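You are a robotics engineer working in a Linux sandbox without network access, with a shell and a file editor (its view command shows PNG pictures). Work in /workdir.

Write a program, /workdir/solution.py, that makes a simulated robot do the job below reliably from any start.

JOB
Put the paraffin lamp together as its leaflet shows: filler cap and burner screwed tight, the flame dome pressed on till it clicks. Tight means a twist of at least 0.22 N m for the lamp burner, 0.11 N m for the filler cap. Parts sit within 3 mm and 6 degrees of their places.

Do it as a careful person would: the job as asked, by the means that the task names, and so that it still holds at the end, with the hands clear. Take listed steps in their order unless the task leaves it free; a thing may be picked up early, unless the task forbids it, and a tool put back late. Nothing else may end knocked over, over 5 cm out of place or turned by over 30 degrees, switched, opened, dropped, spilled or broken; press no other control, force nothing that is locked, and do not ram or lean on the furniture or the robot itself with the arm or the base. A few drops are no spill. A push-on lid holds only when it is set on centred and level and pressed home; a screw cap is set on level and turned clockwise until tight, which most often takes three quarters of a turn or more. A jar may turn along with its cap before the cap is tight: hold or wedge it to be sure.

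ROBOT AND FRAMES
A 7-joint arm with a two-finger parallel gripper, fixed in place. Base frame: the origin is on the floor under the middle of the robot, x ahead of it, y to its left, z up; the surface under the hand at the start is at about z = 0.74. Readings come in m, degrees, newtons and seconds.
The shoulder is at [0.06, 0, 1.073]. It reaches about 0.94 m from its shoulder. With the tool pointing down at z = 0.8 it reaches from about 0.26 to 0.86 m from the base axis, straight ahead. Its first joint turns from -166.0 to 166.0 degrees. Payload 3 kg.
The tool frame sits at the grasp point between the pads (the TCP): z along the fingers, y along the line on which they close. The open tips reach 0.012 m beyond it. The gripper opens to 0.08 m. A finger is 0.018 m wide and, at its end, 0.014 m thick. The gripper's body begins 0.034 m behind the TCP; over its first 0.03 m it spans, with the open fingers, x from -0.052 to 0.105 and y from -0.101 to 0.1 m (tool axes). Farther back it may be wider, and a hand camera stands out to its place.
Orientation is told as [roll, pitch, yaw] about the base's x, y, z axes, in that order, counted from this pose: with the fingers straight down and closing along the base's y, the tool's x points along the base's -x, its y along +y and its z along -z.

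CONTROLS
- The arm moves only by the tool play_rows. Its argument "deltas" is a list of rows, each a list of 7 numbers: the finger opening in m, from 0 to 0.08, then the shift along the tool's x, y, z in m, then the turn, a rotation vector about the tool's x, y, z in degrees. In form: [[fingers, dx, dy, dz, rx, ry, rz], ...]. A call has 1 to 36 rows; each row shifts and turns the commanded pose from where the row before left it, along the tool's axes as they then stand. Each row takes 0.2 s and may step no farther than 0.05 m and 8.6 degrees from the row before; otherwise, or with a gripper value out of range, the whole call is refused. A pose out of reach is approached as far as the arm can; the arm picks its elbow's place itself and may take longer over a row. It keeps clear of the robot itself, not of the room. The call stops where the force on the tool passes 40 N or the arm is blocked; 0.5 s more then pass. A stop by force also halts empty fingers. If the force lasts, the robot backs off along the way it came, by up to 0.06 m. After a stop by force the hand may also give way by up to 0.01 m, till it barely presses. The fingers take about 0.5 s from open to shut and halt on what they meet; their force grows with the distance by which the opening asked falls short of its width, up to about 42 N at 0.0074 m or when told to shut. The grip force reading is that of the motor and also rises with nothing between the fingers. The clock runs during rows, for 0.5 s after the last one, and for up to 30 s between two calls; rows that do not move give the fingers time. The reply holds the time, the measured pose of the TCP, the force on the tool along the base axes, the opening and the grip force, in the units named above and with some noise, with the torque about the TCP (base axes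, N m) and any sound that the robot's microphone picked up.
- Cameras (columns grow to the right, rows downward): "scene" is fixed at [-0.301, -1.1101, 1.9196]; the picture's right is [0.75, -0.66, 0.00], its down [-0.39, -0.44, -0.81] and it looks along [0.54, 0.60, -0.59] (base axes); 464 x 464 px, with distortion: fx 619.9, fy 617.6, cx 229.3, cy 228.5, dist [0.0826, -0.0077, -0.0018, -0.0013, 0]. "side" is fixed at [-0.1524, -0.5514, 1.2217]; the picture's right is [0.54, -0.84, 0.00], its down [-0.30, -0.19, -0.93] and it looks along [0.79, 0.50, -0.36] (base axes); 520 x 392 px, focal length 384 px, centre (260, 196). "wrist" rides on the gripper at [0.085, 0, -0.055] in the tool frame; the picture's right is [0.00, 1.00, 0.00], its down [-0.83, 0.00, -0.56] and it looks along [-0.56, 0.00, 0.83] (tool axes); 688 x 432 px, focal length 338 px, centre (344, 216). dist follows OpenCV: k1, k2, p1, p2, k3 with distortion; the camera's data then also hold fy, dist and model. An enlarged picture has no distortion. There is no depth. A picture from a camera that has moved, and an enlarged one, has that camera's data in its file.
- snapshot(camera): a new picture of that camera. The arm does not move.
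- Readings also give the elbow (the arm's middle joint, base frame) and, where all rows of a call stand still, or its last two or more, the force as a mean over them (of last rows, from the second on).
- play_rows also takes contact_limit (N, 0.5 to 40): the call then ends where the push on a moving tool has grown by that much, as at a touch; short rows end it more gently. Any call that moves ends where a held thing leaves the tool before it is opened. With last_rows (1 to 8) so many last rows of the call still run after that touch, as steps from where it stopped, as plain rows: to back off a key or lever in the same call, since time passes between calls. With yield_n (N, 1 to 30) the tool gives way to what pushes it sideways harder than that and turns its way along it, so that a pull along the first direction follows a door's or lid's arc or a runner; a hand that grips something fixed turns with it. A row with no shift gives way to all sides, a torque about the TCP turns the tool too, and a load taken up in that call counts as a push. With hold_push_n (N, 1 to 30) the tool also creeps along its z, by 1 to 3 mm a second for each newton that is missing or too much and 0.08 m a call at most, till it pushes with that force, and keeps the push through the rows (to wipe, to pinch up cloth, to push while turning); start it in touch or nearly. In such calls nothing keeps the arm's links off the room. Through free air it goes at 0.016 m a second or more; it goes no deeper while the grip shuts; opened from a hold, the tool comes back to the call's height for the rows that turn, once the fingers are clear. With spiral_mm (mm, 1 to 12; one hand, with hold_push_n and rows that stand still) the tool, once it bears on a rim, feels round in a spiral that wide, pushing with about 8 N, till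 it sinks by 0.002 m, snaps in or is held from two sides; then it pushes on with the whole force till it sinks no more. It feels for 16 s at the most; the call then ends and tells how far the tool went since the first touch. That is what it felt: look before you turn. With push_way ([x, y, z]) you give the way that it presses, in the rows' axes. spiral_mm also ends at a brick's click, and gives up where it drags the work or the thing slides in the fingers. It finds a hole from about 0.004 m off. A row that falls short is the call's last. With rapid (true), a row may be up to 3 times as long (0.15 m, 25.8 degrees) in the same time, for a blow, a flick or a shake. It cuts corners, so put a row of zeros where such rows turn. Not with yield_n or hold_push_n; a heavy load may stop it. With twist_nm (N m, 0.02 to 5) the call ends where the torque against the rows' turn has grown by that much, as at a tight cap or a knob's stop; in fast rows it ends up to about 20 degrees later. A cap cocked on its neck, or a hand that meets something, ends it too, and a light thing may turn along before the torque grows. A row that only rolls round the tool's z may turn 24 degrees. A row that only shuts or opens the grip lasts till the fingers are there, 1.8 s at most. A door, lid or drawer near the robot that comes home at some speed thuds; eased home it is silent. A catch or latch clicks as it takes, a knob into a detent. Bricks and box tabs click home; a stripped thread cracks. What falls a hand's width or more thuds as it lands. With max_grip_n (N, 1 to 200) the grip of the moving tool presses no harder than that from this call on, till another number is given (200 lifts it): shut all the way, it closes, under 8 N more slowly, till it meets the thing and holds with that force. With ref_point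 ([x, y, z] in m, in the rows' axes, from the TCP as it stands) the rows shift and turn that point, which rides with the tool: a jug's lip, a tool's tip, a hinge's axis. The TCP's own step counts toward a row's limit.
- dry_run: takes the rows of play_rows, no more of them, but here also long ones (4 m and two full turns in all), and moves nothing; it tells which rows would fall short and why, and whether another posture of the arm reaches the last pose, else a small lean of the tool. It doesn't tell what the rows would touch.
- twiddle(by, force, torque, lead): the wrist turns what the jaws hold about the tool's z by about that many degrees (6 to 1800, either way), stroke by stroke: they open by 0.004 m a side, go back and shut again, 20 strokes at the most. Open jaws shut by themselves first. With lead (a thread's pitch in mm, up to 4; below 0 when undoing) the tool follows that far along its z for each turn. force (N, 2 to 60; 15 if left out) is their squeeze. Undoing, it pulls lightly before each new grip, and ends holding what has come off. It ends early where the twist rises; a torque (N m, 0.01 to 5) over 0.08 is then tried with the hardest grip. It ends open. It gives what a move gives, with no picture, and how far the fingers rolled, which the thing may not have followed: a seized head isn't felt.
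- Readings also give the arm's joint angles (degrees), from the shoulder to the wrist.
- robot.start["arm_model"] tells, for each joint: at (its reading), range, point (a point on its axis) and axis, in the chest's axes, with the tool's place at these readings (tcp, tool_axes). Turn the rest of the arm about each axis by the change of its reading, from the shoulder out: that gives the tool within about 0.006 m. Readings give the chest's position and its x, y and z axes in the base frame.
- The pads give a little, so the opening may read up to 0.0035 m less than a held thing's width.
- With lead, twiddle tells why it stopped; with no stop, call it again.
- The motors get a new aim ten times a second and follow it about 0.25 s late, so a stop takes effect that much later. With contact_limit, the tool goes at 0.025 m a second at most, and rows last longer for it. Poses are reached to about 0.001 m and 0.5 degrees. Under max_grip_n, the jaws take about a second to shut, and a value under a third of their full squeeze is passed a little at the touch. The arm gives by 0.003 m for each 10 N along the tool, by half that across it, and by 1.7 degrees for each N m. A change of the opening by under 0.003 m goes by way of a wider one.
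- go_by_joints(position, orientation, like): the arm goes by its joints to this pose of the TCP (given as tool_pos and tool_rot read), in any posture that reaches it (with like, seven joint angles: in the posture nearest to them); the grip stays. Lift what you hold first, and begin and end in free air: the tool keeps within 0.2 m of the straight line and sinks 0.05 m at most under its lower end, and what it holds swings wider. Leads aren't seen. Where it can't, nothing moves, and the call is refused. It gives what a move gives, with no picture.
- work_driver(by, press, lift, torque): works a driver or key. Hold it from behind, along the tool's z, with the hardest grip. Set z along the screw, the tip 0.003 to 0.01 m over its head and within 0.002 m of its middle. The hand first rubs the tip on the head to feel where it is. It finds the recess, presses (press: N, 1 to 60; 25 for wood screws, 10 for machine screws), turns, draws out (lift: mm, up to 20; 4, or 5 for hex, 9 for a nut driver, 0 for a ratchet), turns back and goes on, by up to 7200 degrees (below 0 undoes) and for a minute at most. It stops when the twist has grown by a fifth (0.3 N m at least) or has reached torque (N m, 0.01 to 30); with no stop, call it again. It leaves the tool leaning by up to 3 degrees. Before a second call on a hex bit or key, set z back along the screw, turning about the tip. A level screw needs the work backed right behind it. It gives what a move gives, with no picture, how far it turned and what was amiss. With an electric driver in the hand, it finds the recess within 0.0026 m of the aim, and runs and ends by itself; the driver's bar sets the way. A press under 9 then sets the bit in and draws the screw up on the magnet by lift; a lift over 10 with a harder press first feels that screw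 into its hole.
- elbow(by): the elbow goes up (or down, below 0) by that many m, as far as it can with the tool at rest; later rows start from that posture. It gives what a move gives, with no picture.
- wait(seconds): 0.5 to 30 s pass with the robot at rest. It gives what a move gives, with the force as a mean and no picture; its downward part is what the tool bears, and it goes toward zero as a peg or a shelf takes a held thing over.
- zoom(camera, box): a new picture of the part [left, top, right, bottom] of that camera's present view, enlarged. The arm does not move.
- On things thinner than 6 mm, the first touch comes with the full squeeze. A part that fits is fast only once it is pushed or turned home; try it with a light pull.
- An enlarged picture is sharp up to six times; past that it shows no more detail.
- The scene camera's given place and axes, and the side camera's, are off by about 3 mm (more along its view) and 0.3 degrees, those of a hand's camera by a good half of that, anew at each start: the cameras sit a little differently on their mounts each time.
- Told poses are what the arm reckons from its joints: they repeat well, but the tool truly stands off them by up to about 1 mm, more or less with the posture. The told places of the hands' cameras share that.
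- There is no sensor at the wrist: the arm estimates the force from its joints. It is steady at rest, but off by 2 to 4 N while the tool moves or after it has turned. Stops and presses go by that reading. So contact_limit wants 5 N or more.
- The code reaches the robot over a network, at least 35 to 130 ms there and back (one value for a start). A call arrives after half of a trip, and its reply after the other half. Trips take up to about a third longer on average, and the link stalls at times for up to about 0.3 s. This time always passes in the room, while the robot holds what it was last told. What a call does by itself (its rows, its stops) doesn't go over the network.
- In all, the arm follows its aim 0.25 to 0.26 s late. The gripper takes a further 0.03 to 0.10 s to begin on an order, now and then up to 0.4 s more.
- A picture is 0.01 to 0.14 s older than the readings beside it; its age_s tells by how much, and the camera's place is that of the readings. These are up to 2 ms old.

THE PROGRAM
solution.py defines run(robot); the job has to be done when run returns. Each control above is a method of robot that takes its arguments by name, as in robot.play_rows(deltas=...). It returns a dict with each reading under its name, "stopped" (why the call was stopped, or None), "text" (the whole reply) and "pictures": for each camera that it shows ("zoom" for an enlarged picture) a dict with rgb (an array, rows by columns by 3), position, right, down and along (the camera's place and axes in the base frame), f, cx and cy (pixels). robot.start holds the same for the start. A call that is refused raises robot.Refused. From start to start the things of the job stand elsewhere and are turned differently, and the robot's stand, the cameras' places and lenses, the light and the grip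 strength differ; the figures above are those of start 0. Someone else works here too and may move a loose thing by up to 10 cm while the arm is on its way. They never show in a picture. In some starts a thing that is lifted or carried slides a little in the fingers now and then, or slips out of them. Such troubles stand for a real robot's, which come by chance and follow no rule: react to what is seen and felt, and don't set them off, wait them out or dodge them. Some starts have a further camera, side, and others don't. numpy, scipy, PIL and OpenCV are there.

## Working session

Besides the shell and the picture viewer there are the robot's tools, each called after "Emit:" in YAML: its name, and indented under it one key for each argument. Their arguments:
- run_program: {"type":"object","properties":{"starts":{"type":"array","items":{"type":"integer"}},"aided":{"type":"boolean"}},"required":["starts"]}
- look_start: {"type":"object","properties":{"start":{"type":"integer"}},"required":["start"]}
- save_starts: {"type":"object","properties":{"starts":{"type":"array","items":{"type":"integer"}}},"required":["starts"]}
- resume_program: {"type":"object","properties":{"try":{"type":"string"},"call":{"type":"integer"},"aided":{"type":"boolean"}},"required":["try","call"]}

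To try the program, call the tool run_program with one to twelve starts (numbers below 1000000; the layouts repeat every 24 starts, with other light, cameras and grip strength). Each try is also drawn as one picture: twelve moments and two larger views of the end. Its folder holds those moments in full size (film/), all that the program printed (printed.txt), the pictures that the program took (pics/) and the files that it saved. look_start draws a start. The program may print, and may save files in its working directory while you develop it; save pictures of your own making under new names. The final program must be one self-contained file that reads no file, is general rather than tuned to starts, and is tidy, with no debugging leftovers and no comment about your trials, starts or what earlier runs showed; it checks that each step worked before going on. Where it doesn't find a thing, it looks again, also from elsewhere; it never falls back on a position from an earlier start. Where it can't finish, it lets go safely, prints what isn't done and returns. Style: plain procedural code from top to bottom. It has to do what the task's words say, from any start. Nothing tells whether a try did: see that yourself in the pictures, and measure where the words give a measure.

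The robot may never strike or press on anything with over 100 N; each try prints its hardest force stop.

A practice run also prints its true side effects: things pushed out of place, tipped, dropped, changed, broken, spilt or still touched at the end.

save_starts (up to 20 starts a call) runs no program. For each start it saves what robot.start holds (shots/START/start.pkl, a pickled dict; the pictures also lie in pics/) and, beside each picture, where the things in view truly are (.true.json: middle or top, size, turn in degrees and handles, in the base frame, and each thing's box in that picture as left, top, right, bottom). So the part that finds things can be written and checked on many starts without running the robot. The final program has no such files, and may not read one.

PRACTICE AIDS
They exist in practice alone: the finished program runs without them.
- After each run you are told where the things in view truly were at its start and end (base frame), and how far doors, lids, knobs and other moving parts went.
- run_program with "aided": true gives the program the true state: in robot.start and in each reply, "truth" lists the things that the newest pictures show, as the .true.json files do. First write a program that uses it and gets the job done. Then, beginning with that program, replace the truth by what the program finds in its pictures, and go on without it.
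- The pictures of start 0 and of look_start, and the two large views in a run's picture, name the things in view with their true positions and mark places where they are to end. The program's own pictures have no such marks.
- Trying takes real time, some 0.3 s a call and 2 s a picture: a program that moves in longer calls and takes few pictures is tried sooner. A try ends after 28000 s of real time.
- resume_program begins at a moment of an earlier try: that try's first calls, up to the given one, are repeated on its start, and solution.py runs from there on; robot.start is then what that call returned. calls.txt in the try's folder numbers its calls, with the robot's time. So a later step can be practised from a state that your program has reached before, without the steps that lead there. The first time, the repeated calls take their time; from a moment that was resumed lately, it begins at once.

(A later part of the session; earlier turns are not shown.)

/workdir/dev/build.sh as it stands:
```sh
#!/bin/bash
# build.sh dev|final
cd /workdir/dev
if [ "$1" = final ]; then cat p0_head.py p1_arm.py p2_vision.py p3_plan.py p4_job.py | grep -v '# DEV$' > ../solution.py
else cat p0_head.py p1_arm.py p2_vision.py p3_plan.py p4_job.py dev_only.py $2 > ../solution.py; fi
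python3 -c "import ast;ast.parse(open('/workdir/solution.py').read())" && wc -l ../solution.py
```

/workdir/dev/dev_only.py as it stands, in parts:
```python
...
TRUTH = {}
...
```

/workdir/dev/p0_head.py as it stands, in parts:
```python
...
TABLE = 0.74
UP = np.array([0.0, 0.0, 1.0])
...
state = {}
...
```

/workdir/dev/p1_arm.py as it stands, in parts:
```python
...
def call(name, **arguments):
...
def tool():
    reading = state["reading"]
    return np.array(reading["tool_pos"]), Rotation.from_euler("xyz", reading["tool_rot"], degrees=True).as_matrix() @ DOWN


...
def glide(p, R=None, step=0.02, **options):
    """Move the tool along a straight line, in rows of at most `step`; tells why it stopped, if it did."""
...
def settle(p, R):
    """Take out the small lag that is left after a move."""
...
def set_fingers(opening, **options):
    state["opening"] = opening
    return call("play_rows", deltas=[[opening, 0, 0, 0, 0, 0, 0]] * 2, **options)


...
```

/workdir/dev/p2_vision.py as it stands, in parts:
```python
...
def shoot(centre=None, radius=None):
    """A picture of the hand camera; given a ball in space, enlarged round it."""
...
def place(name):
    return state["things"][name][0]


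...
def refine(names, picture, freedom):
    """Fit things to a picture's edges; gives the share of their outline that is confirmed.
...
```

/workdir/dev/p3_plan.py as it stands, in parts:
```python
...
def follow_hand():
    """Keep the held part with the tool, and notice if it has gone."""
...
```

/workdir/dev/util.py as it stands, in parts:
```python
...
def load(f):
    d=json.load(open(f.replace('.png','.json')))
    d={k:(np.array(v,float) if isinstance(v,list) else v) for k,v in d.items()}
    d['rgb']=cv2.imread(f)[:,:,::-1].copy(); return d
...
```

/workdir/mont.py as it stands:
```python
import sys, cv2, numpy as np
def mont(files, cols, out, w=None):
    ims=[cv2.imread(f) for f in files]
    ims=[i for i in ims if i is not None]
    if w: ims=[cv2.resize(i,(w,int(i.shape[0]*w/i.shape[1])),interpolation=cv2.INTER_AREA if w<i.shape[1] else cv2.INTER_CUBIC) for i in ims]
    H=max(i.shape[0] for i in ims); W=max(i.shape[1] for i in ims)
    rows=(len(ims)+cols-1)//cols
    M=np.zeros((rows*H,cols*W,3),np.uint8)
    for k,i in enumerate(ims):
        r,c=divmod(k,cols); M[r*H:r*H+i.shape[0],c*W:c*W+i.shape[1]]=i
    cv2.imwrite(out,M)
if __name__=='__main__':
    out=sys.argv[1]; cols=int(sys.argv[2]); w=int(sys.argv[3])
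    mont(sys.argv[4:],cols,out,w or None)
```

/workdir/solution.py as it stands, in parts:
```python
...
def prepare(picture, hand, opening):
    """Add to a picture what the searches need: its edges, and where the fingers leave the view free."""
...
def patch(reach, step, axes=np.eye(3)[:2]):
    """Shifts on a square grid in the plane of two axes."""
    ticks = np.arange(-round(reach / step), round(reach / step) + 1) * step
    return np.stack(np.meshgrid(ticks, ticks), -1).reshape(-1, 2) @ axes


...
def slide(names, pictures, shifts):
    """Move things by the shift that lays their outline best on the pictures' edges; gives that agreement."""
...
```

```bash
cd /workdir && python3 - <<'E'
import pickle,numpy as np
p,w,things,mount,tag,names,grip,T=pickle.load(open('runs/016_start5/fit21.pkl','rb'))
s='THINGS={'+','.join('%r:(np.array(%r),np.array(%r))'%(k,v[0].round(6).tolist(),v[1].round(6).tolist()) for k,v in things.items())+'}\n'
s+='MOUNT=np.array(%r)\nGRIP0=(np.array(%r),np.array(%r))\n'%(mount.tolist(),grip[0].tolist(),grip[1].tolist())
open('dev/x_state.py','w').write(s)
E
cat > dev/x_lib.py <<'E'

def init(robot):
    start = robot.start
    model = {key: np.array(value, float) for key, value in start["arm_model"].items()} if "arm_model" in start else None
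    chest = np.array(start["chest position"])
    state.update(robot=robot, reading=start, model=model, chest=chest, shoulder=chest + model["point"][0], opening=0.0,
                 table=TABLE, mount=MOUNT, things=dict(THINGS), lamp=["tank", "neck", "spout"], held=None, sounds="", grip=GRIP0,
                 reach=np.zeros(2), bounds=np.full(2, np.inf))
    state["first view"] = call('snapshot',camera='wrist')["pictures"]["wrist"], tool()
FREE=np.diag([.001,.001,.002,.02,.02,0])[:5]
def rel():
    if state['held']: follow_hand()
    pic=shoot(place('burner')+.03*UP,.036)
    s=[refine([n],pic,FREE) for n in ('burner','dome','burner','dome')]
    d=(place('dome')-place('burner'))*1000
    return 'rel %5.2f %5.2f %5.2f tilt %5.2f %5.2f  (%.2f %.2f)'%(*d,*np.degrees(state['things']['dome'][1][:2,2]-state['things']['burner'][1][:2,2]),*s[2:])
def stepz(dz, tag='', dx=0, dy=0, look=True):
    w=state['opening']
    r=call('play_rows',deltas=[[w,dx,dy,dz,0,0,0],[w,0,0,0,0,0,0],[w,0,0,0,0,0,0],[w,0,0,0,0,0,0]])
    print(tag,'%.1f %.1f %.1f'%(r['tool_pos'][0]*1000-676,r['tool_pos'][1]*1000-29,r['tool_pos'][2]*1000-740),r['force'],r.get('heard') or '',r['stopped'] or '', rel() if look else '')
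    return r
E
cat > dev/x1.py <<'E'
def run(robot):
    init(robot); state['held']='dome'
    for k in range(4): stepz(.004,look=k==3)
    for k in range(80):
        r=stepz(0.001 if k<3 else .0005)
        if r.get('heard'): break
    for k in range(2): stepz(0,'hold')
    for k in range(40):
        r=stepz(-0.0005,'up')
        if r['force'][2]<1.5 : break
    state['held']=None
    r=set_fingers(.05); print('open',r.get('heard'),rel())
    for k in range(2): stepz(0,'hold')
    stepz(-.025,'away'); set_fingers(.004)
    for k in range(80):
        r=stepz(0.001 if k>0 else .002,'press')
        if r['force'][2]>30: break
    for k in range(40):
        r=stepz(-0.002 if r['force'][2]>14 else -.001,'up')
        if r['force'][2]<1.5 : break
    stepz(-.01,'away')
E
cat dev/x_state.py dev/x_lib.py dev/x1.py > dev/x.py; dev/build.sh dev x.py
```

```text
1057 ../solution.py
```

Emit:
resume_program:
  try: "016_start5"
  call: 497

```text
start 5: the program ran to its end; ended at 684 s after 113 calls; force stops 0; side effects: none; picture: runs/018_start5/film.png
truly, at the start (base frame, m): lamp tank middle [0.673, 0.029, 0.78], turned 1.0 degrees; wick tube middle [0.57, -0.257, 0.78], turned 51.0 degrees; shade ring middle [0.472, 0.142, 0.746], turned 143.0 degrees; lamp chimney middle [0.686, 0.182, 0.807], turned 99.0 degrees; lamp shade middle [0.739, 0.387, 0.782], turned -171.0 degrees; filler cap middle [0.6, -0.091, 0.749], turned -82.0 degrees; lamp burner middle [0.687, -0.285, 0.799], turned -84.0 degrees; flame dome middle [0.53, -0.1, 0.757], turned 71.0 degrees
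truly, at the end (base frame, m): lamp tank middle [0.675, 0.03, 0.78], turned 1.0 degrees; wick tube middle [0.676, 0.03, 0.809], turned 82.0 degrees; shade ring middle [0.472, 0.142, 0.746], turned 143.0 degrees; lamp chimney middle [0.686, 0.182, 0.807], turned 99.0 degrees; lamp shade middle [0.739, 0.387, 0.782], turned -171.0 degrees; filler cap middle [0.73, 0.031, 0.816], turned -71.0 degrees; lamp burner middle [0.675, 0.03, 0.826], turned -69.0 degrees; flame dome middle [0.675, 0.03, 0.844], turned 81.0 degrees; wooden wick holder middle [0.682, -0.245, 0.768], turned -84.0 degrees; lamp leaflet middle [0.953, -0.129, 0.873], turned -87.0 degrees
(0.80 0.79)
press 0.5 -0.3 134.1 [-1.3, -2.0, 8.8]   rel -0.24 -0.12 15.87 tilt  0.47  0.18  (0.81 0.79)
press 0.6 -0.3 134.1 [-3.0, -2.0, 13.8]   rel -0.29 -0.14 15.83 tilt  0.48  0.25  (0.79 0.78)
press 0.6 -0.3 134.1 [-2.8, -1.7, 12.8]   rel -0.21 -0.15 15.85 tilt  0.41  0.23  (0.79 0.80)
press 0.7 -0.3 134.1 [-3.7, -1.5, 14.7]   rel -0.27 -0.13 15.86 tilt  0.50  0.18  (0.79 0.79)
press 0.7 -0.3 134.1 [-4.8, -1.5, 16.7]   rel -0.23 -0.13 15.84 tilt  0.43  0.17  (0.80 0.79)
press 0.8 -0.3 134.1 [-6.1, -1.9, 18.5]   rel -0.21 -0.16 15.84 tilt  0.39  0.25  (0.80 0.80)
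press 0.9 -0.3 134.0 [-7.1, -2.2, 20.5]   rel -0.28 -0.12 15.79 tilt  0.46  0.18  (0.79 0.79)
press 1.0 -0.3 134.0 [-8.1, -2.5, 22.4]   rel -0.27 -0.13 15.79 tilt  0.43  0.20  (0.78 0.79)
press 1.2 -0.3 133.8 [-9.2, -2.8, 24.2]   rel -0.26 -0.13 15.77 tilt  0.41  0.22  (0.79 0.78)
press 1.4 -0.3 133.8 [-10.4, -2.8, 26.2]   rel -0.27 -0.13 15.77 tilt  0.47  0.22  (0.80 0.77)
press 1.5 -0.3 133.8 [-11.2, -2.7, 28.0]   rel -0.28 -0.12 15.76 tilt  0.45  0.20  (0.80 0.76)
press 1.6 -0.3 133.8 [-9.4, -1.4, 29.3]   rel -0.28 -0.12 15.71 tilt  0.41  0.17  (0.78 0.78)
press 1.6 -0.3 133.8 [-10.5, -1.4, 31.4]   rel -0.27 -0.12 15.74 tilt  0.46  0.17  (0.79 0.79)
up 1.7 -0.3 133.8 [-9.6, -1.4, 29.4]   rel -0.27 -0.12 15.75 tilt  0.49  0.18  (0.80 0.79)
up 1.7 -0.3 133.8 [-5.8, -2.3, 25.4]   rel -0.28 -0.12 15.75 tilt  0.46  0.18  (0.80 0.78)
up 1.7 -0.3 133.8 [-4.2, -2.1, 21.4]   rel -0.25 -0.12 15.74 tilt  0.40  0.19  (0.79 0.79)
up 1.7 -0.3 133.9 [-4.8, -0.4, 17.8]   rel -0.23 -0.11 15.76 tilt  0.39  0.16  (0.80 0.78)
up 1.8 -0.3 134.1 [-3.0, -0.4, 13.7]   rel -0.30 -0.13 15.76 tilt  0.49  0.20  (0.80 0.77)
up 1.7 -0.3 134.1 [0.0, -1.3, 11.3]   rel -0.29 -0.13 15.72 tilt  0.35  0.20  (0.81 0.78)
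up 1.8 -0.4 134.1 [-1.1, -0.4, 9.6]   rel -0.30 -0.13 15.74 tilt  0.41  0.19  (0.81 0.77)
up 1.6 -0.4 134.1 [1.5, -1.5, 7.4]   rel -0.26 -0.10 15.78 tilt  0.32  0.10  (0.80 0.77)
up 1.7 -0.5 134.1 [0.3, -0.5, 5.8]   rel -0.32 -0.13 15.72 tilt  0.36  0.18  (0.81 0.77)
up 1.5 -0.2 134.1 [1.2, -2.7, 4.2]   rel -0.28 -0.12 15.83 tilt  0.38  0.20  (0.82 0.79)
up 1.1 -0.3 134.0 [0.5, -2.4, 1.9] pop  rel -0.14 -0.09 15.79 tilt  0.34  0.10  (0.80 0.78)
up 1.0 -0.4 135.6 [0.8, -1.0, 2.0]   rel -0.13 -0.09 15.81 tilt  0.36  0.10  (0.81 0.81)
up 1.1 -0.3 136.6 [0.9, -1.0, 1.3]   rel -0.15 -0.08 15.84 tilt  0.39  0.13  (0.82 0.82)
away 0.7 -0.4 146.7 [-1.3, -1.0, 0.6]   rel -0.16 -0.09 15.64 tilt  0.20  0.10  (0.80 0.85)
```

```bash
cd /workdir && cat runs/018_start5/printed.txt | head -50
```

```text
 0.7 -0.1 131.1 [-0.1, 0.2, 3.3]   
 1.0 0.3 126.7 [-1.0, 1.7, 2.7]   
 0.9 0.0 122.1 [-0.6, 2.3, 2.3]   
 1.2 0.1 118.4 [-1.4, 1.5, 2.7]   rel  0.84 -0.62 19.58 tilt  0.46  0.07  (0.78 0.89)
 0.7 0.0 117.5 [-0.3, 0.6, 2.6]   rel  0.59 -0.70 18.40 tilt  0.33  0.04  (0.77 0.90)
 0.9 0.0 116.0 [-1.0, 1.1, 2.6]   rel  0.63 -0.68 16.92 tilt  0.29  0.03  (0.77 0.90)
 0.9 0.0 115.6 [-1.2, 1.0, 2.4]   rel  0.57 -0.62 16.48 tilt  0.21 -0.04  (0.76 0.88)
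 0.9 0.0 115.6 [-1.2, 0.9, 2.4]   rel  0.58 -0.59 16.35 tilt  0.11 -0.11  (0.76 0.88)
 0.8 0.0 115.2 [-0.3, -0.7, 4.0]   rel  0.46 -0.61 16.28 tilt  0.25  0.07  (0.76 0.89)
 -0.4 0.8 114.5 [-3.0, 1.3, 4.8] snap  rel -0.28 -0.09 15.49 tilt  0.16  0.07  (0.80 0.90)
hold -0.4 0.7 114.5 [-2.7, 1.4, 5.0]   rel -0.34 -0.05 15.37 tilt  0.08 -0.01  (0.78 0.90)
hold -0.4 0.7 114.5 [-3.2, 1.3, 5.1]   rel -0.31 -0.05 15.33 tilt  0.03 -0.03  (0.78 0.90)
up -0.4 0.7 114.5 [-1.6, 1.2, 3.4]   rel -0.32 -0.02 15.29 tilt -0.14 -0.11  (0.79 0.91)
up -0.4 0.7 114.5 [-1.5, 1.1, 3.5]   rel -0.32 -0.03 15.27 tilt -0.14 -0.08  (0.80 0.90)
up -0.4 0.7 114.5 [-2.9, 2.2, 2.2]   rel -0.33 -0.07 15.41 tilt -0.01 -0.02  (0.80 0.90)
up -0.4 0.7 114.5 [-3.0, 2.2, 2.2]   rel -0.35 -0.07 15.41 tilt  0.02  0.00  (0.80 0.90)
up -0.4 0.7 114.5 [-0.2, 0.9, -1.2]   rel -0.34 -0.06 15.41 tilt -0.09 -0.03  (0.80 0.90)
open pop rel -0.10 -0.12 15.61 tilt -0.01  0.17  (0.80 0.90)
hold 0.8 -0.5 116.9 [0.4, -0.7, 0.9]   rel -0.10 -0.13 15.61 tilt  0.03  0.20  (0.79 0.90)
hold 0.8 -0.5 116.9 [0.5, -0.8, 0.7]   rel -0.09 -0.17 15.62 tilt -0.00  0.28  (0.78 0.89)
away 0.3 -0.5 141.6 [0.1, -1.8, 0.5]   rel -0.16 -0.14 15.58 tilt  0.04  0.15  (0.78 0.88)
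press 0.5 -0.4 139.5 [-0.3, -2.3, 1.0]   rel -0.25 -0.13 15.73 tilt  0.35  0.14  (0.80 0.82)
press 0.3 -0.6 138.7 [0.1, -1.7, 1.7]   rel -0.23 -0.13 15.70 tilt  0.28  0.15  (0.81 0.82)
press 0.3 -0.5 137.6 [-0.2, -2.2, 0.8]   rel -0.18 -0.12 15.73 tilt  0.26  0.12  (0.81 0.83)
press 0.4 -0.3 136.4 [0.4, -2.2, 1.3]   rel -0.16 -0.13 15.72 tilt  0.19  0.14  (0.80 0.82)
press 0.4 -0.2 135.7 [0.6, -2.1, 1.8]   rel -0.18 -0.12 15.85 tilt  0.38  0.14  (0.80 0.82)
press 0.6 -0.5 134.6 [0.6, -1.5, 1.7]   rel -0.20 -0.14 15.78 tilt  0.35  0.16  (0.81 0.79)
press 0.5 -0.4 134.1 [0.6, -1.7, 3.2]   rel -0.19 -0.12 15.78 tilt  0.33  0.14  (0.82 0.80)
press 0.4 -0.4 134.1 [0.0, -1.7, 4.9] snap  rel -0.24 -0.13 15.85 tilt  0.40  0.20  (0.79 0.79)
press 0.5 -0.3 134.1 [-0.5, -1.9, 6.8]   rel -0.22 -0.11 15.85 tilt  0.39  0.16  (0.80 0.79)
press 0.5 -0.3 134.1 [-1.3, -2.0, 8.8]   rel -0.24 -0.12 15.87 tilt  0.47  0.18  (0.81 0.79)
press 0.6 -0.3 134.1 [-3.0, -2.0, 13.8]   rel -0.29 -0.14 15.83 tilt  0.48  0.25  (0.79 0.78)
press 0.6 -0.3 134.1 [-2.8, -1.7, 12.8]   rel -0.21 -0.15 15.85 tilt  0.41  0.23  (0.79 0.80)
press 0.7 -0.3 134.1 [-3.7, -1.5, 14.7]   rel -0.27 -0.13 15.86 tilt  0.50  0.18  (0.79 0.79)
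press 0.7 -0.3 134.1 [-4.8, -1.5, 16.7]   rel -0.23 -0.13 15.84 tilt  0.43  0.17  (0.80 0.79)
press 0.8 -0.3 134.1 [-6.1, -1.9, 18.5]   rel -0.21 -0.16 15.84 tilt  0.39  0.25  (0.80 0.80)
press 0.9 -0.3 134.0 [-7.1, -2.2, 20.5]   rel -0.28 -0.12 15.79 tilt  0.46  0.18  (0.79 0.79)
press 1.0 -0.3 134.0 [-8.1, -2.5, 22.4]   rel -0.27 -0.13 15.79 tilt  0.43  0.20  (0.78 0.79)
press 1.2 -0.3 133.8 [-9.2, -2.8, 24.2]   rel -0.26 -0.13 15.77 tilt  0.41  0.22  (0.79 0.78)
press 1.4 -0.3 133.8 [-10.4, -2.8, 26.2]   rel -0.27 -0.13 15.77 tilt  0.47  0.22  (0.80 0.77)
press 1.5 -0.3 133.8 [-11.2, -2.7, 28.0]   rel -0.28 -0.12 15.76 tilt  0.45  0.20  (0.80 0.76)
press 1.6 -0.3 133.8 [-9.4, -1.4, 29.3]   rel -0.28 -0.12 15.71 tilt  0.41  0.17  (0.78 0.78)
press 1.6 -0.3 133.8 [-10.5, -1.4, 31.4]   rel -0.27 -0.12 15.74 tilt  0.46  0.17  (0.79 0.79)
up 1.7 -0.3 133.8 [-9.6, -1.4, 29.4]   rel -0.27 -0.12 15.75 tilt  0.49  0.18  (0.80 0.79)
up 1.7 -0.3 133.8 [-5.8, -2.3, 25.4]   rel -0.28 -0.12 15.75 tilt  0.46  0.18  (0.80 0.78)
up 1.7 -0.3 133.8 [-4.2, -2.1, 21.4]   rel -0.25 -0.12 15.74 tilt  0.40  0.19  (0.79 0.79)
up 1.7 -0.3 133.9 [-4.8, -0.4, 17.8]   rel -0.23 -0.11 15.76 tilt  0.39  0.16  (0.80 0.78)
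up 1.8 -0.3 134.1 [-3.0, -0.4, 13.7]   rel -0.30 -0.13 15.76 tilt  0.49  0.20  (0.80 0.77)
up 1.7 -0.3 134.1 [0.0, -1.3, 11.3]   rel -0.29 -0.13 15.72 tilt  0.35  0.20  (0.81 0.78)
up 1.8 -0.4 134.1 [-1.1, -0.4, 9.6]   rel -0.30 -0.13 15.74 tilt  0.41  0.19  (0.81 0.77)
```

```bash
cd /workdir && dev/build.sh dev >/dev/null && cat > tmp/t_wick.py <<'E'
import sys,os,pickle,glob,numpy as np
os.chdir('/workdir/tmp'); sys.path.insert(0,'/workdir')
import solution as S
for run in sys.argv[1:]:
  for f in sorted(glob.glob(f'/workdir/runs/{run}/fit*.pkl')):
    p,w,things,mount,tag,names,grip,T=pickle.load(open(f,'rb'))
    if tag!='measure' or not set(names)&{'wick','burner'} or np.linalg.norm(things['wick'][0][:2]-things['neck'][0][:2])>.01: continue
    if np.linalg.norm(things['ring'][0][:2]-things['neck'][0][:2])<.01: continue
    S.state.update(things=dict(things),mount=mount)
    pic=S.prepare(p,p['hand'],w)
    on=np.linalg.norm(things['burner'][0][:2]-things['neck'][0][:2])<.01 and things['burner'][0][2]<.83
    ref='burner' if on else 'neck'
    F=np.diag([.001,.001,.001,.02,.02,0])[:5]
    S.slide(['wick'],[pic],S.patch(.002,.00025))
    s=[S.refine([n],pic,F if n=='wick' else np.diag([.001,.001,.001,0,0,0])[:3]) for n in (ref,'wick',ref,'wick')]
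    pw,Rw=S.state['things']['wick']
    print(run,f[-9:],names,ref,'top',((pw+Rw[:,2]*.07-S.place(ref))*1000).round(2),'collar',((pw+Rw[:,2]*.05-S.place(ref))*1000).round(2),np.round(s[2:],2),[T.get(k,{}).get('centre') for k in ('wick tube','lamp tank')])
E
python3 tmp/t_wick.py 016_start5 016_start0 013_start5; python3 mont.py tmp/a.png 3 600 runs/016_start5/fit1[157].jpg runs/016_start5/fit16.jpg runs/016_start5/fit21.jpg runs/016_start0/fit17.jpg
```

```text
016_start5 fit11.pkl ['wick'] neck top [ 8.20e-01 -8.00e-02  9.89e+01] collar [7.900e-01 2.000e-02 7.891e+01] [0.84 0.72] [[0.677, 0.029, 0.809], [0.675, 0.029, 0.78]]
016_start5 fit12.pkl ['burner'] neck top [ -0.45  -2.14 100.38] collar [-0.45 -2.03 80.38] [0 0] [[0.677, 0.029, 0.809], [0.675, 0.029, 0.78]]
016_start5 fit15.pkl ['neck', 'wick'] neck top [  2.27  -0.4  101.97] collar [ 2.23 -0.34 81.97] [0.8  0.77] [[0.677, 0.029, 0.809], [0.675, 0.029, 0.78]]
016_start5 fit16.pkl ['burner'] burner top [ 0.26  0.24 22.71] collar [0.29 0.26 2.71] [0.82 0.83] [[0.676, 0.029, 0.809], [0.675, 0.029, 0.78]]
016_start5 fit17.pkl ['burner'] burner top [ 0.38  0.13 28.78] collar [0.42 0.14 8.78] [0.82 0.79] [[0.675, 0.03, 0.809], [0.675, 0.03, 0.78]]
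016_start5 fit21.pkl ['burner'] burner top [ 0.33  0.13 28.65] collar [0.43 0.11 8.65] [0.8  0.76] [[0.675, 0.03, 0.809], [0.675, 0.03, 0.78]]
016_start0 fit11.pkl ['wick'] neck top [ 1.000e-02 -5.800e-01  9.994e+01] collar [-0.18 -0.48 79.94] [0.88 0.7 ] [[0.836, 0.094, 0.809], [0.836, 0.095, 0.78]]
016_start0 fit12.pkl ['burner'] neck top [ -1.23  -2.71 100.93] collar [-1.38 -2.6  80.93] [0 0] [[0.836, 0.094, 0.809], [0.836, 0.095, 0.78]]
016_start0 fit15.pkl ['neck', 'wick'] neck top [  0.37  -0.61 100.87] collar [ 0.27 -0.53 80.87] [0.8  0.69] [[0.836, 0.094, 0.809], [0.836, 0.095, 0.78]]
016_start0 fit16.pkl ['burner'] burner top [-0.5  -0.57 22.99] collar [-0.55 -0.51  2.99] [0.79 0.82] [[0.835, 0.094, 0.809], [0.835, 0.094, 0.78]]
016_start0 fit17.pkl ['burner'] burner top [-0.6  -0.82 28.79] collar [-0.66 -0.85  8.79] [0.82 0.81] [[0.835, 0.093, 0.809], [0.836, 0.094, 0.78]]
016_start0 fit21.pkl ['burner'] burner top [-0.63 -0.77 28.66] collar [-0.66 -0.8   8.66] [0.79 0.78] [[0.835, 0.093, 0.809], [0.836, 0.094, 0.78]]
013_start5 fit11.pkl ['wick'] neck top [ 1.62  0.48 98.81] collar [ 1.7   0.58 78.81] [0.9  0.76] [[0.675, 0.029, 0.809], [0.674, 0.029, 0.78]]
013_start5 fit12.pkl ['burner'] neck top [-0.94 -1.91 98.76] collar [-0.92 -1.92 78.76] [0 0] [[0.675, 0.029, 0.809], [0.674, 0.029, 0.78]]
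013_start5 fit15.pkl ['neck', 'wick'] neck top [ 1.63  0.49 98.47] collar [ 1.68  0.54 78.47] [0.89 0.73] [[0.675, 0.029, 0.809], [0.674, 0.029, 0.78]]
013_start5 fit16.pkl ['burner'] burner top [ 1.1   0.23 22.68] collar [0.91 0.13 2.68] [0.82 0.8 ] [[0.675, 0.029, 0.809], [0.674, 0.029, 0.78]]
013_start5 fit17.pkl ['burner'] burner top [ 0.6   0.44 28.69] collar [0.72 0.3  8.69] [0.83 0.84] [[0.675, 0.03, 0.809], [0.675, 0.029, 0.78]]
013_start5 fit21.pkl ['burner'] burner top [ 0.83  0.5  28.77] collar [0.83 0.46 8.77] [0.8 0.8] [[0.675, 0.03, 0.809], [0.675, 0.029, 0.78]]
```

View /workdir/tmp/a.png

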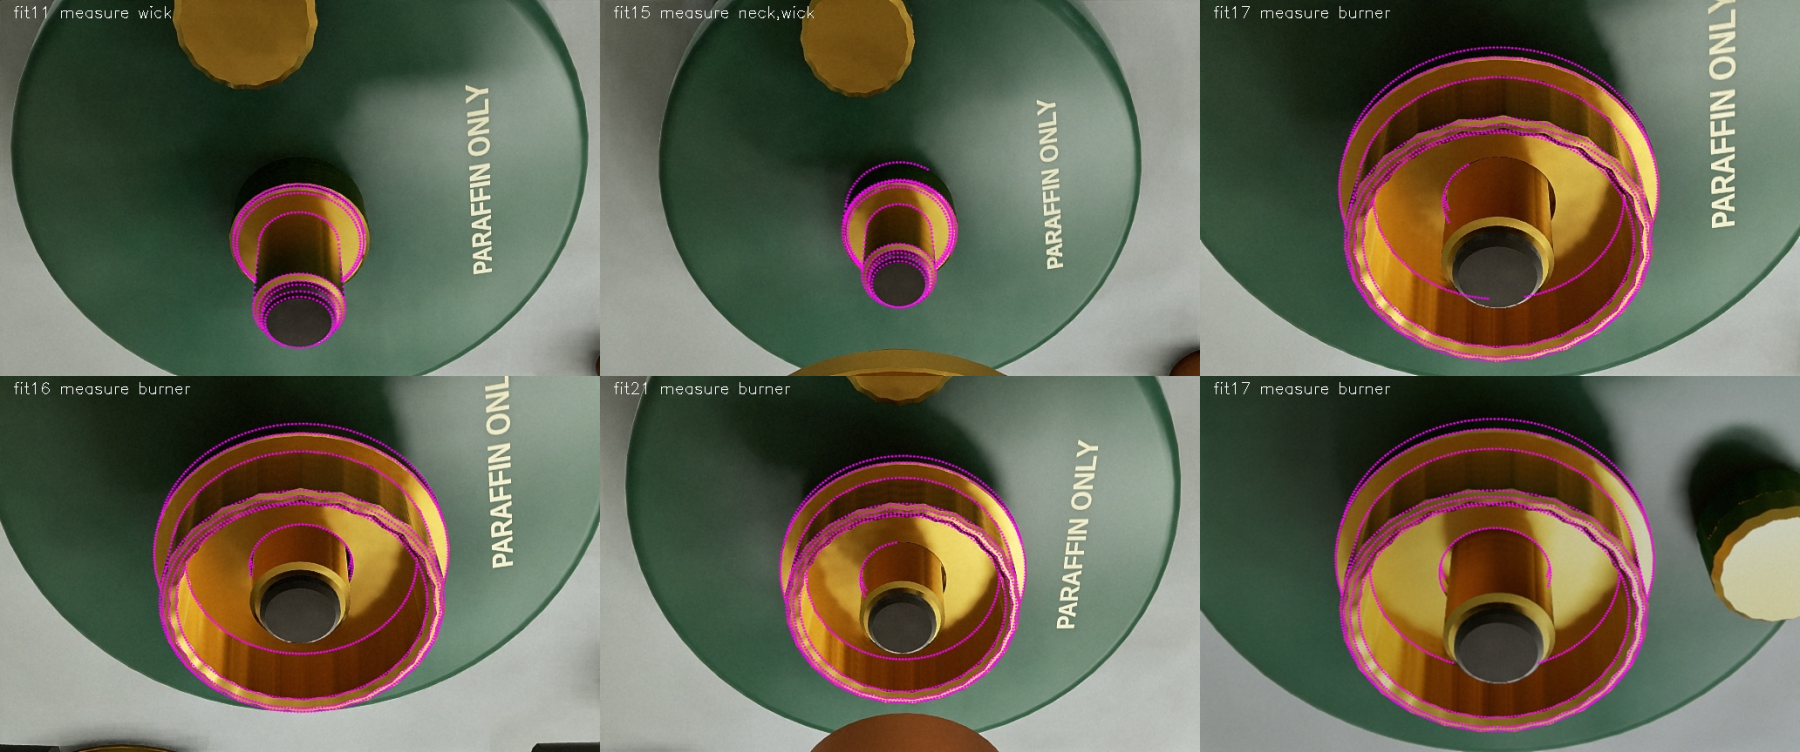

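```bash
cd /workdir && cat > dev/x1.py <<'E'
def wick():
    follow_hand()
    pic=shoot(place('burner')+.03*UP,.036)
    s=[refine([n],pic,np.diag([.001,.001,.001,0,0,0])[:3]) for n in ('burner','wick','burner','wick')]
    print('WICK',((place('wick')-place('burner'))*1000).round(2),(place('burner')*1000).round(2),np.round(s,2))
def run(robot):
    init(robot); state['held']='dome'
    p,R=tool()
    glide(p+.02*UP); settle(p+.02*UP,R); wick()
    for dx,dy in ((-1,0),(0,1),(1,0),(0,-1)):
        glide(p); settle(p,R); glide(p-.016*UP,step=.004); stepz(0,'in')
        for k in range(8):
            r=stepz(0,'side',dx*.0005,-dy*.0005)
            if np.hypot(*r['force'][:2])>7: break
        glide(p-.016*UP); settle(p-.016*UP,R); glide(p+.02*UP,step=.005); settle(p+.02*UP,R); wick()
E
cat dev/x_state.py dev/x_lib.py dev/x1.py > dev/x.py; dev/build.sh dev x.py
```

```text
1051 ../solution.py
```

Emit:
resume_program:
  try: "016_start5"
  call: 497

```text
start 5: the program ran to its end; ended at 708 s after 140 calls; force stops 0; side effects: pl dome is still touched; picture: runs/019_start5/film.png
truly, at the start (base frame, m): lamp tank middle [0.673, 0.029, 0.78], turned 1.0 degrees; wick tube middle [0.57, -0.257, 0.78], turned 51.0 degrees; shade ring middle [0.472, 0.142, 0.746], turned 143.0 degrees; lamp chimney middle [0.686, 0.182, 0.807], turned 99.0 degrees; lamp shade middle [0.739, 0.387, 0.782], turned -171.0 degrees; filler cap middle [0.6, -0.091, 0.749], turned -82.0 degrees; lamp burner middle [0.687, -0.285, 0.799], turned -84.0 degrees; flame dome middle [0.53, -0.1, 0.757], turned 71.0 degrees
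truly, at the end (base frame, m): lamp tank middle [0.674, 0.03, 0.78], turned 1.0 degrees; wick tube middle [0.675, 0.03, 0.809], turned 82.0 degrees; shade ring middle [0.472, 0.142, 0.746], turned 143.0 degrees; lamp chimney middle [0.686, 0.182, 0.807], turned 99.0 degrees; lamp shade middle [0.739, 0.387, 0.782], turned -171.0 degrees; filler cap middle [0.729, 0.031, 0.816], turned -71.0 degrees; lamp burner middle [0.674, 0.03, 0.826], turned -69.0 degrees; flame dome middle [0.675, 0.03, 0.885], turned 89.0 degrees; wooden wick holder middle [0.682, -0.245, 0.768], turned -84.0 degrees; lamp leaflet middle [0.953, -0.129, 0.873], turned -87.0 degrees
] [0.79 0.53 0.8  0.59]
in 0.6 0.2 119.3 [0.3, -0.3, 2.4]   rel  0.42 -0.68 20.15 tilt  0.05  0.38  (0.77 0.90)
side 0.5 1.0 119.0 [0.1, -1.6, 2.3]   rel  0.37  0.19 20.03 tilt  0.04  0.41  (0.80 0.89)
side 0.5 1.0 119.0 [0.2, -1.8, 2.3]   rel  0.40  0.19 19.97 tilt -0.04  0.39  (0.79 0.88)
side 0.5 1.6 119.0 [-0.8, -2.5, 2.8]   rel  0.50  0.79 20.03 tilt -0.00  0.34  (0.78 0.89)
side 0.5 1.7 119.0 [-0.6, -4.6, 2.5]   rel  0.42  0.81 19.93 tilt  0.06  0.49  (0.78 0.89)
side 0.5 1.7 118.9 [-0.6, -4.5, 2.6]   rel  0.48  0.81 19.94 tilt  0.03  0.50  (0.79 0.88)
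side 0.5 1.7 118.9 [-0.6, -4.6, 2.5]   rel  0.44  0.82 19.90 tilt  0.06  0.50  (0.78 0.88)
side 0.4 1.9 118.8 [-1.1, -7.3, 2.5]   rel  0.25  0.86 19.74 tilt  0.11  0.61  (0.77 0.89)
WICK [  1.07   0.41 -41.95] [676.5   30.01 811.03] [0.81 0.6  0.8  0.58]
in 0.5 0.2 119.1 [-0.9, -0.8, 1.6]   rel  0.56 -0.63 20.01 tilt -0.38 -0.01  (0.78 0.89)
side 0.5 0.2 119.0 [-0.8, -0.8, 1.4]   rel  0.56 -0.64 19.99 tilt -0.40 -0.00  (0.77 0.89)
side 1.0 0.4 119.1 [-0.7, -0.5, 2.1]   rel  0.98 -0.46 20.00 tilt -0.28  0.06  (0.78 0.91)
side 1.0 0.4 119.1 [-0.8, -0.5, 2.0]   rel  0.98 -0.42 19.93 tilt -0.33  0.01  (0.78 0.91)
side 2.0 0.6 118.6 [-2.9, 0.1, 2.1]   rel  1.05 -0.28 19.75 tilt  2.24  0.32  (0.79 0.89)
side 2.0 0.6 118.7 [-2.9, 0.3, 2.2]   rel  1.01 -0.31 19.81 tilt  2.27  0.35  (0.79 0.89)
side 3.4 0.6 118.5 [-1.7, 0.4, 2.2]   rel  0.87 -0.33 18.96 tilt  1.07  0.74  (0.79 0.58)
side 3.4 0.5 118.5 [-1.6, 0.2, 2.1]   rel  0.95 -0.43 18.98 tilt  1.00  0.90  (0.77 0.58)
side 3.7 0.2 118.3 [-2.9, 1.6, 2.2]   rel  0.79 -0.68 18.79 tilt  1.68  0.72  (0.80 0.56)
WICK [  1.     0.39 -42.08] [676.46  30.02 810.8 ] [0.79 0.57 0.78 0.57]
in 0.8 -0.2 120.0 [-1.5, 0.0, 2.0]   rel  0.38 -0.67 20.61 tilt  0.52 -0.34  (0.79 0.89)
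side 0.4 -0.2 120.0 [0.5, 1.6, 1.7]   rel  0.14 -0.61 20.60 tilt  0.38 -0.42  (0.77 0.89)
side 0.6 -0.3 120.0 [0.0, 2.9, 1.9]   rel  0.22 -0.70 20.63 tilt  0.47 -0.44  (0.78 0.89)
side 0.6 -0.3 120.0 [0.2, 2.6, 1.8]   rel  0.23 -0.65 20.45 tilt  0.32 -0.54  (0.78 0.89)
side 0.7 -0.4 120.0 [-0.2, 5.7, 1.5]   rel  0.34 -0.75 20.64 tilt  0.49 -0.59  (0.77 0.90)
side 0.7 -0.5 120.0 [-0.2, 5.6, 1.4]   rel  0.33 -0.71 20.56 tilt  0.45 -0.64  (0.77 0.89)
side 0.7 -0.5 120.0 [-0.3, 5.4, 1.5]   rel  0.35 -0.69 20.51 tilt  0.38 -0.69  (0.77 0.89)
side 0.6 -0.6 120.0 [1.6, 6.9, 0.9]   rel  0.33 -0.76 20.67 tilt  0.33 -0.65  (0.76 0.88)
WICK [  1.04   0.38 -42.32] [676.35  29.95 810.98] [0.79 0.55 0.79 0.54]
```

```bash
cd /workdir && cat runs/019_start5/printed.txt | head -22
```

```text
WICK [  1.49  -0.16 -41.64] [676.3   30.16 810.98] [0.78 0.47 0.78 0.46]
in 0.9 0.1 118.6 [-0.1, -1.0, 1.3]   rel  0.49 -0.68 19.70 tilt  0.37  0.21  (0.77 0.89)
side 0.2 0.1 118.5 [0.6, 1.3, 1.3]   rel -0.06 -0.62 19.55 tilt  0.26  0.09  (0.80 0.90)
side 0.2 0.1 118.5 [0.6, 1.3, 1.4]   rel -0.10 -0.58 19.42 tilt  0.21 -0.02  (0.76 0.91)
side 0.0 0.1 118.5 [1.9, 1.5, 0.8]   rel -0.08 -0.61 19.52 tilt -0.05  0.10  (0.78 0.89)
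side -0.1 0.1 118.5 [1.9, 1.6, 0.9]   rel -0.11 -0.58 19.53 tilt -0.05  0.05  (0.78 0.90)
side -0.9 0.0 118.4 [2.9, 1.1, 0.6]   rel  0.12 -0.56 19.45 tilt -2.48 -0.19  (0.78 0.88)
side -1.8 0.4 118.4 [2.3, -0.1, 0.0]   rel  0.21 -0.49 19.38 tilt -4.65 -0.30  (0.80 0.90)
side -1.8 0.3 118.5 [2.1, 1.1, -0.1]   rel  0.25 -0.48 19.49 tilt -4.82 -0.40  (0.79 0.88)
side -2.3 0.2 118.6 [2.3, -0.4, 0.4]   rel  0.01 -0.36 19.95 tilt -2.05 -0.54  (0.78 0.68)
WICK [  1.31   0.37 -41.61] [676.28  29.98 810.83] [0.79 0.53 0.8  0.59]
in 0.6 0.2 119.3 [0.3, -0.3, 2.4]   rel  0.42 -0.68 20.15 tilt  0.05  0.38  (0.77 0.90)
side 0.5 1.0 119.0 [0.1, -1.6, 2.3]   rel  0.37  0.19 20.03 tilt  0.04  0.41  (0.80 0.89)
side 0.5 1.0 119.0 [0.2, -1.8, 2.3]   rel  0.40  0.19 19.97 tilt -0.04  0.39  (0.79 0.88)
side 0.5 1.6 119.0 [-0.8, -2.5, 2.8]   rel  0.50  0.79 20.03 tilt -0.00  0.34  (0.78 0.89)
side 0.5 1.7 119.0 [-0.6, -4.6, 2.5]   rel  0.42  0.81 19.93 tilt  0.06  0.49  (0.78 0.89)
side 0.5 1.7 118.9 [-0.6, -4.5, 2.6]   rel  0.48  0.81 19.94 tilt  0.03  0.50  (0.79 0.88)
side 0.5 1.7 118.9 [-0.6, -4.6, 2.5]   rel  0.44  0.82 19.90 tilt  0.06  0.50  (0.78 0.88)
side 0.4 1.9 118.8 [-1.1, -7.3, 2.5]   rel  0.25  0.86 19.74 tilt  0.11  0.61  (0.77 0.89)
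WICK [  1.07   0.41 -41.95] [676.5   30.01 811.03] [0.81 0.6  0.8  0.58]
in 0.5 0.2 119.1 [-0.9, -0.8, 1.6]   rel  0.56 -0.63 20.01 tilt -0.38 -0.01  (0.78 0.89)
side 0.5 0.2 119.0 [-0.8, -0.8, 1.4]   rel  0.56 -0.64 19.99 tilt -0.40 -0.00  (0.77 0.89)
```

```bash
cd /workdir
grep -E "stroke|probe|screw|lower" runs/016_start0/log.txt | head -60 | cut -c1-150
```

```text
51 t87 lower [0.57 -0.303 -0.218] (0.2 0.1 1) None
77 t116 lower [-0.4 -0.1 5.5] (0.5 -0.3 0.2) None
80 t119 screw cap -195 105
90 t136 lower [0.306 -0.141 -0.918] (-0.6 -1.2 -0.7) None
97 t146 stroke 164 [-0.894 0.659 -0.818] (1.6 0.4 -0.6) (0.1 0.58 0.17) True
103 t151 probe [0 0.17 0.14 0.07 0.01 0 0.01 0.15] [-0.794 0.759 -1.02]
112 t162 stroke 221 [-0.094 0.059 -0.618] (1.1 -1.1 -0.1) (0.04 0.2 0.05) True
118 t167 probe [0 0.05 0.2 0.1 0.1 0.1 0.12 0] [-0.394 -0.141 -0.718]
127 t179 stroke 348 [-0.6 0.3 -1.9] (0.1 -0.6 1.2) (0.21 0.09 0.03) True
133 t184 probe [0 0.03 0.05 0.13 0.07 0.06 0.14 0.18] [-0.7 0.4 -2]
142 t196 stroke 493 [-1.7 -0.7 -2.9] (1.7 -1.1 -0.6) (0.21 0.35 0.12) True
148 t200 probe [0 0.12 0.02 -0.01 -0.1 -0.03 0.01 0.06] [-2.3 -0.3 -3.1]
157 t214 stroke 683 [-1.5 0.5 -4] (1.8 0.4 -2.5) (0.13 0.52 0.19) True
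163 t219 probe [0 0.19 0.3 0.17 0.12 0.14 0.14 0.19] [-1.5 0.9 -4.2]
172 t234 stroke 902 [-1.1 0.7 -6.1] (3.2 1.1 0.2) (0.35 0.9 0.19) True
177 t238 probe [0 0.19 0.13 0.08 0.23 0.21 0.25] [-0.9 0.9 -6.2]
186 t251 stroke 1.08e+03 [0 0.5 -5.2] (2.4 0.3 -0.5) (0.04 0.66 0.18) True
188 t253 probe [0 0.18 0.41 0.31] [-0.1 0.5 -5.2]
192 t258 screwed cap [1.3 -0.7 1.8]
205 t275 lower [0.353 -0.098 -0.418] (0.4 -1 -0.1) None
226 t300 lower [-0.152 -0.134 -0.599] (1.4 1.3 -0.1) None
238 t316 lower [0.5 -0.1 5] (0.4 0.7 -0.3) None
255 t338 lower [-0.074 0.146 0.882] (-1.8 -0.3 -0.6) None
272 t358 lower [0.121 -0.484 0.099] (-1.3 0.6 0.4) None
277 t364 lower [0 0.6 5.2] (-1 0.1 5) None
280 t367 screw burner -195 105
291 t379 lower [-0.259 0.177 -0.418] (0.1 0.7 0.2) None
298 t389 stroke 152 [-1.5 0.4 -1] (2.6 -0.2 -1.8) (0.14 0.79 0.14) True
304 t394 probe [0 0.14 0.03 0.09 0.12 0.25 0.34 0.15] [-1.6 0.7 -1.1]
313 t408 stroke 402 [-0.7 0.3 -2.4] (-4.3 -1.6 4.4) (0.49 0.89 0.23) False
319 t413 probe [0 0.23 0.31 0.38 0.24 0.33 0.23 0.33] [-0.8 0.2 -2.5]
328 t429 stroke 651 [-1.1 1 -4] (2.7 -1.5 1.4) (0.38 0.83 0.21) True
334 t434 probe [0 0.21 0.08 0.16 0.17 0.14 0.09 0.15] [-1 1.1 -4.1]
343 t450 stroke 901 [-1 1.5 -5.6] (-5.4 0.3 3.8) (0.23 0.87 0.28) False
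347 t453 probe [0 0.28 0.36 0.28 0.3 0.38] [-0.7 1.6 -5.7]
356 t469 stroke 1.09e+03 [-0.8 0.8 -7.1] (1.1 -1.6 1.7) (0.2 0.75 0.13) True
358 t470 probe [0 0.13 0.97 0.78] [-0.7 0.8 -7]
362 t476 screwed burner [1.3 -0.4 1.4]
376 t494 lower [0.402 0.561 0.582] (0.7 -1.2 -0.1) None
397 t515 lower [0.697 0.361 0.499] (-0.3 0.8 -0.2) None
402 t521 lower [0.5 1 3.5] (2 0.8 0.1) snap
414 t538 lower [0.2 0.2 11.4] (-9.5 -0.6 19.2) None
431 t559 lower [0.268 -0.063 -0.018] (0.6 0.2 0.7) None
448 t579 lower [0.468 0.482 0.7] (0.3 -0.8 0.6) None
453 t586 lower [-0.1 0.1 4.7] (0 -0.3 0.8) None
470 t607 lower [0.166 0.17 -0.598] (0.6 -1 2.1) None
488 t627 lower [0.316 -0.714 -0.099] (-0.2 -0.3 -0.8) None
490 t632 lower [0.3 -0.5 4.8] (-0.4 -1.3 1.9) None
508 t654 lower [0.057 -0.046 -0.999] (-0.9 2.7 -0.1) None
530 t688 lower [-1.8 2.1 -2.3] (-1.6 1.9 0.3) None
535 t695 lower [0.2 0.9 4.7] (0.4 -0.1 -0.5) None
```

```bash
cd /workdir && cat > dev/x1.py <<'E'
def show(r):
    call('snapshot',camera='wrist')
    print('\n'.join(l for l in r['text'].split('\n') if not l.startswith(('chest','elbow','joints allow','truth')))[:900]); print([k for k in r.keys()], r['stopped'])
    print([(TRUTH[k]['centre'],TRUTH[k]['yaw']) for k in ('filler cap','lamp tank')])
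def run(robot):
    init(robot); show(robot.start)
    for by,tq in ((720,.15),(720,.15),(90,.15),(90,.2)):
        show(call('twiddle',by=by,force=15,torque=tq,lead=2))
E
cat dev/x_state.py dev/x_lib.py dev/x1.py > dev/x.py; dev/build.sh dev x.py
```

```text
1044 ../solution.py
```

Emit:
resume_program:
  try: "016_start0"
  call: 90
  aided: true

```text
start 0: the program ran to its end; ended at 265 s after 10 calls; force stops 0; side effects: none; picture: runs/020_start0/film.png
truly, at the start (base frame, m): lamp tank middle [0.835, 0.095, 0.78], turned -95.0 degrees; wick tube middle [0.695, -0.204, 0.78], turned 178.0 degrees; shade ring middle [0.558, -0.034, 0.746], turned -96.0 degrees; lamp chimney middle [0.911, -0.101, 0.807], turned 113.0 degrees; lamp shade middle [0.598, 0.313, 0.782], turned -147.0 degrees; filler cap middle [0.67, -0.47, 0.749], turned 44.0 degrees; lamp burner middle [0.534, -0.3, 0.799], turned -62.0 degrees; flame dome middle [0.67, -0.13, 0.757], turned -54.0 degrees; wooden wick holder middle [0.515, -0.265, 0.768], turned -62.0 degrees
truly, at the end (base frame, m): lamp tank middle [0.835, 0.095, 0.78], turned -95.0 degrees; wick tube middle [0.695, -0.204, 0.78], turned 178.0 degrees; shade ring middle [0.558, -0.034, 0.746], turned -96.0 degrees; lamp chimney middle [0.911, -0.101, 0.807], turned 113.0 degrees; lamp shade middle [0.598, 0.313, 0.782], turned -147.0 degrees; filler cap middle [0.831, 0.04, 0.816], turned 83.0 degrees; lamp burner middle [0.534, -0.3, 0.799], turned -62.0 degrees; flame dome middle [0.67, -0.13, 0.757], turned -54.0 degrees; lamp leaflet middle [0.932, -0.383, 0.873], turned -103.0 degrees; wooden wick holder middle [0.515, -0.265, 0.768], turned -62.0 degrees
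: [0.8312, 0.0386, 0.8242]
tool_rot: [0.3, -0.2, -8.0]
force: [1.4, -0.9, 0.1]
mean force: [1.48, -0.84, 0.04]
wrist_torque: [0.11, 0.68, 0.3]
width: 0.0412
finger_force: 0.2
joint angles: [7.8, 59.5, -8.1, 62.8, 8.5, 58.0, 7.2]
fingers rolled: 720.0
strokes: 5
['stopped', 'text', 'clock', 'tool_pos', 'tool_rot', 'force', 'mean force', 'wrist_torque', 'width', 'finger_force', 'joint angles', 'elbow', 'chest position', 'chest axes', 'fingers rolled', 'strokes', 'truth', 'pictures'] None
[([0.831, 0.04, 0.818], 83.0), ([0.835, 0.095, 0.78], -95.0)]
clock: 224.0
tool_pos: [0.8312, 0.0391, 0.8228]
tool_rot: [-0.2, -0.8, 24.1]
force: [1.2, -2.2, 2.0]
mean force: [1.33, -2.05, 1.99]
wrist_torque: [0.33, 0.38, 0.08]
width: 0.0409
finger_force: 0.1
joint angles: [1.9, 58.9, 1.5, 63.8, -1.4, 56.6, -20.7]
fingers rolled: 361.0
strokes: 6
stopped: the twist at the wrist rose to the torque asked for
['stopped', 'text', 'clock', 'tool_pos', 'tool_rot', 'force', 'mean force', 'wrist_torque', 'width', 'finger_force', 'joint angles', 'elbow', 'chest position', 'chest axes', 'fingers rolled', 'strokes', 'truth', 'pictures'] the twist at the wrist rose to the torque asked for
[([0.831, 0.04, 0.817], 85.0), ([0.835, 0.095, 0.78], -95.0)]
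clock: 247.9
tool_pos: [0.8308, 0.0392, 0.8225]
tool_rot: [0.1, -1.0, -42.3]
force: [1.6, -0.3, 0.6]
mean force: [1.6, -0.3, 0.51]
wrist_torque: [0.23, 0.81, 0.29]
width: 0.0412
finger_force: 0.1
joint angles: [9.1, 59.2, -9.6, 63.8, 9.1, 56.8, 41.5]
fingers rolled: 60.0
strokes: 4
stopped: the twist at the wrist rose to the torque asked for
['stopped', 'text', 'clock', 'tool_pos', 'tool_rot', 'force', 'mean force', 'wrist_torque', 'width', 'finger_force', 'joint angles', 'elbow', 'chest position', 'chest axes', 'fingers rolled', 'strokes', 'truth', 'pictures'] the twist at the wrist rose to the torque asked for
[([0.831, 0.04, 0.816], 83.0), ([0.836, 0.095, 0.78], -95.0)]
clock: 264.6
tool_pos: [0.8307, 0.0382, 0.8225]
tool_rot: [0.5, -0.8, -72.2]
force: [1.7, -2.0, 1.0]
mean force: [1.73, -1.85, 1.09]
wrist_torque: [0.27, 0.87, 0.31]
width: 0.0414
finger_force: 0.1
joint angles: [11.6, 59.9, -13.9, 63.4, 13.5, 57.6, 69.6]
fingers rolled: 90.0
strokes: 2
['stopped', 'text', 'clock', 'tool_pos', 'tool_rot', 'force', 'mean force', 'wrist_torque', 'width', 'finger_force', 'joint angles', 'elbow', 'chest position', 'chest axes', 'fingers rolled', 'strokes', 'truth', 'pictures'] None
[([0.831, 0.04, 0.816], 83.0), ([0.835, 0.095, 0.78], -95.0)]
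```

```bash
cd /workdir && cat runs/020_start0/printed.txt | grep -v "^\['" | head -50
```

```text
clock: 135.9
tool_pos: [0.8318, 0.0381, 0.8279]
tool_rot: [0.1, 0.1, 172.8]
force: [-0.6, -1.2, -0.7]
wrist_torque: [0.04, -0.07, -0.06]
width: 0.0353
finger_force: 0.0
joint angles: [1.1, 59.2, 2.8, 62.1, -3.0, 58.7, -168.7]
[([0.831, 0.04, 0.822], 83.0), ([0.835, 0.095, 0.78], -95.0)]
clock: 177.6
tool_pos: [0.8312, 0.0386, 0.8242]
tool_rot: [0.3, -0.2, -8.0]
force: [1.4, -0.9, 0.1]
mean force: [1.48, -0.84, 0.04]
wrist_torque: [0.11, 0.68, 0.3]
width: 0.0412
finger_force: 0.2
joint angles: [7.8, 59.5, -8.1, 62.8, 8.5, 58.0, 7.2]
fingers rolled: 720.0
strokes: 5
[([0.831, 0.04, 0.818], 83.0), ([0.835, 0.095, 0.78], -95.0)]
clock: 224.0
tool_pos: [0.8312, 0.0391, 0.8228]
tool_rot: [-0.2, -0.8, 24.1]
force: [1.2, -2.2, 2.0]
mean force: [1.33, -2.05, 1.99]
wrist_torque: [0.33, 0.38, 0.08]
width: 0.0409
finger_force: 0.1
joint angles: [1.9, 58.9, 1.5, 63.8, -1.4, 56.6, -20.7]
fingers rolled: 361.0
strokes: 6
stopped: the twist at the wrist rose to the torque asked for
[([0.831, 0.04, 0.817], 85.0), ([0.835, 0.095, 0.78], -95.0)]
clock: 247.9
tool_pos: [0.8308, 0.0392, 0.8225]
tool_rot: [0.1, -1.0, -42.3]
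force: [1.6, -0.3, 0.6]
mean force: [1.6, -0.3, 0.51]
wrist_torque: [0.23, 0.81, 0.29]
width: 0.0412
finger_force: 0.1
joint angles: [9.1, 59.2, -9.6, 63.8, 9.1, 56.8, 41.5]
fingers rolled: 60.0
strokes: 4
stopped: the twist at the wrist rose to the torque asked for
[([0.831, 0.04, 0.816], 83.0), ([0.836, 0.095, 0.78], -95.0)]
clock: 264.6
tool_pos: [0.8307, 0.0382, 0.8225]
tool_rot: [0.5, -0.8, -72.2]
```

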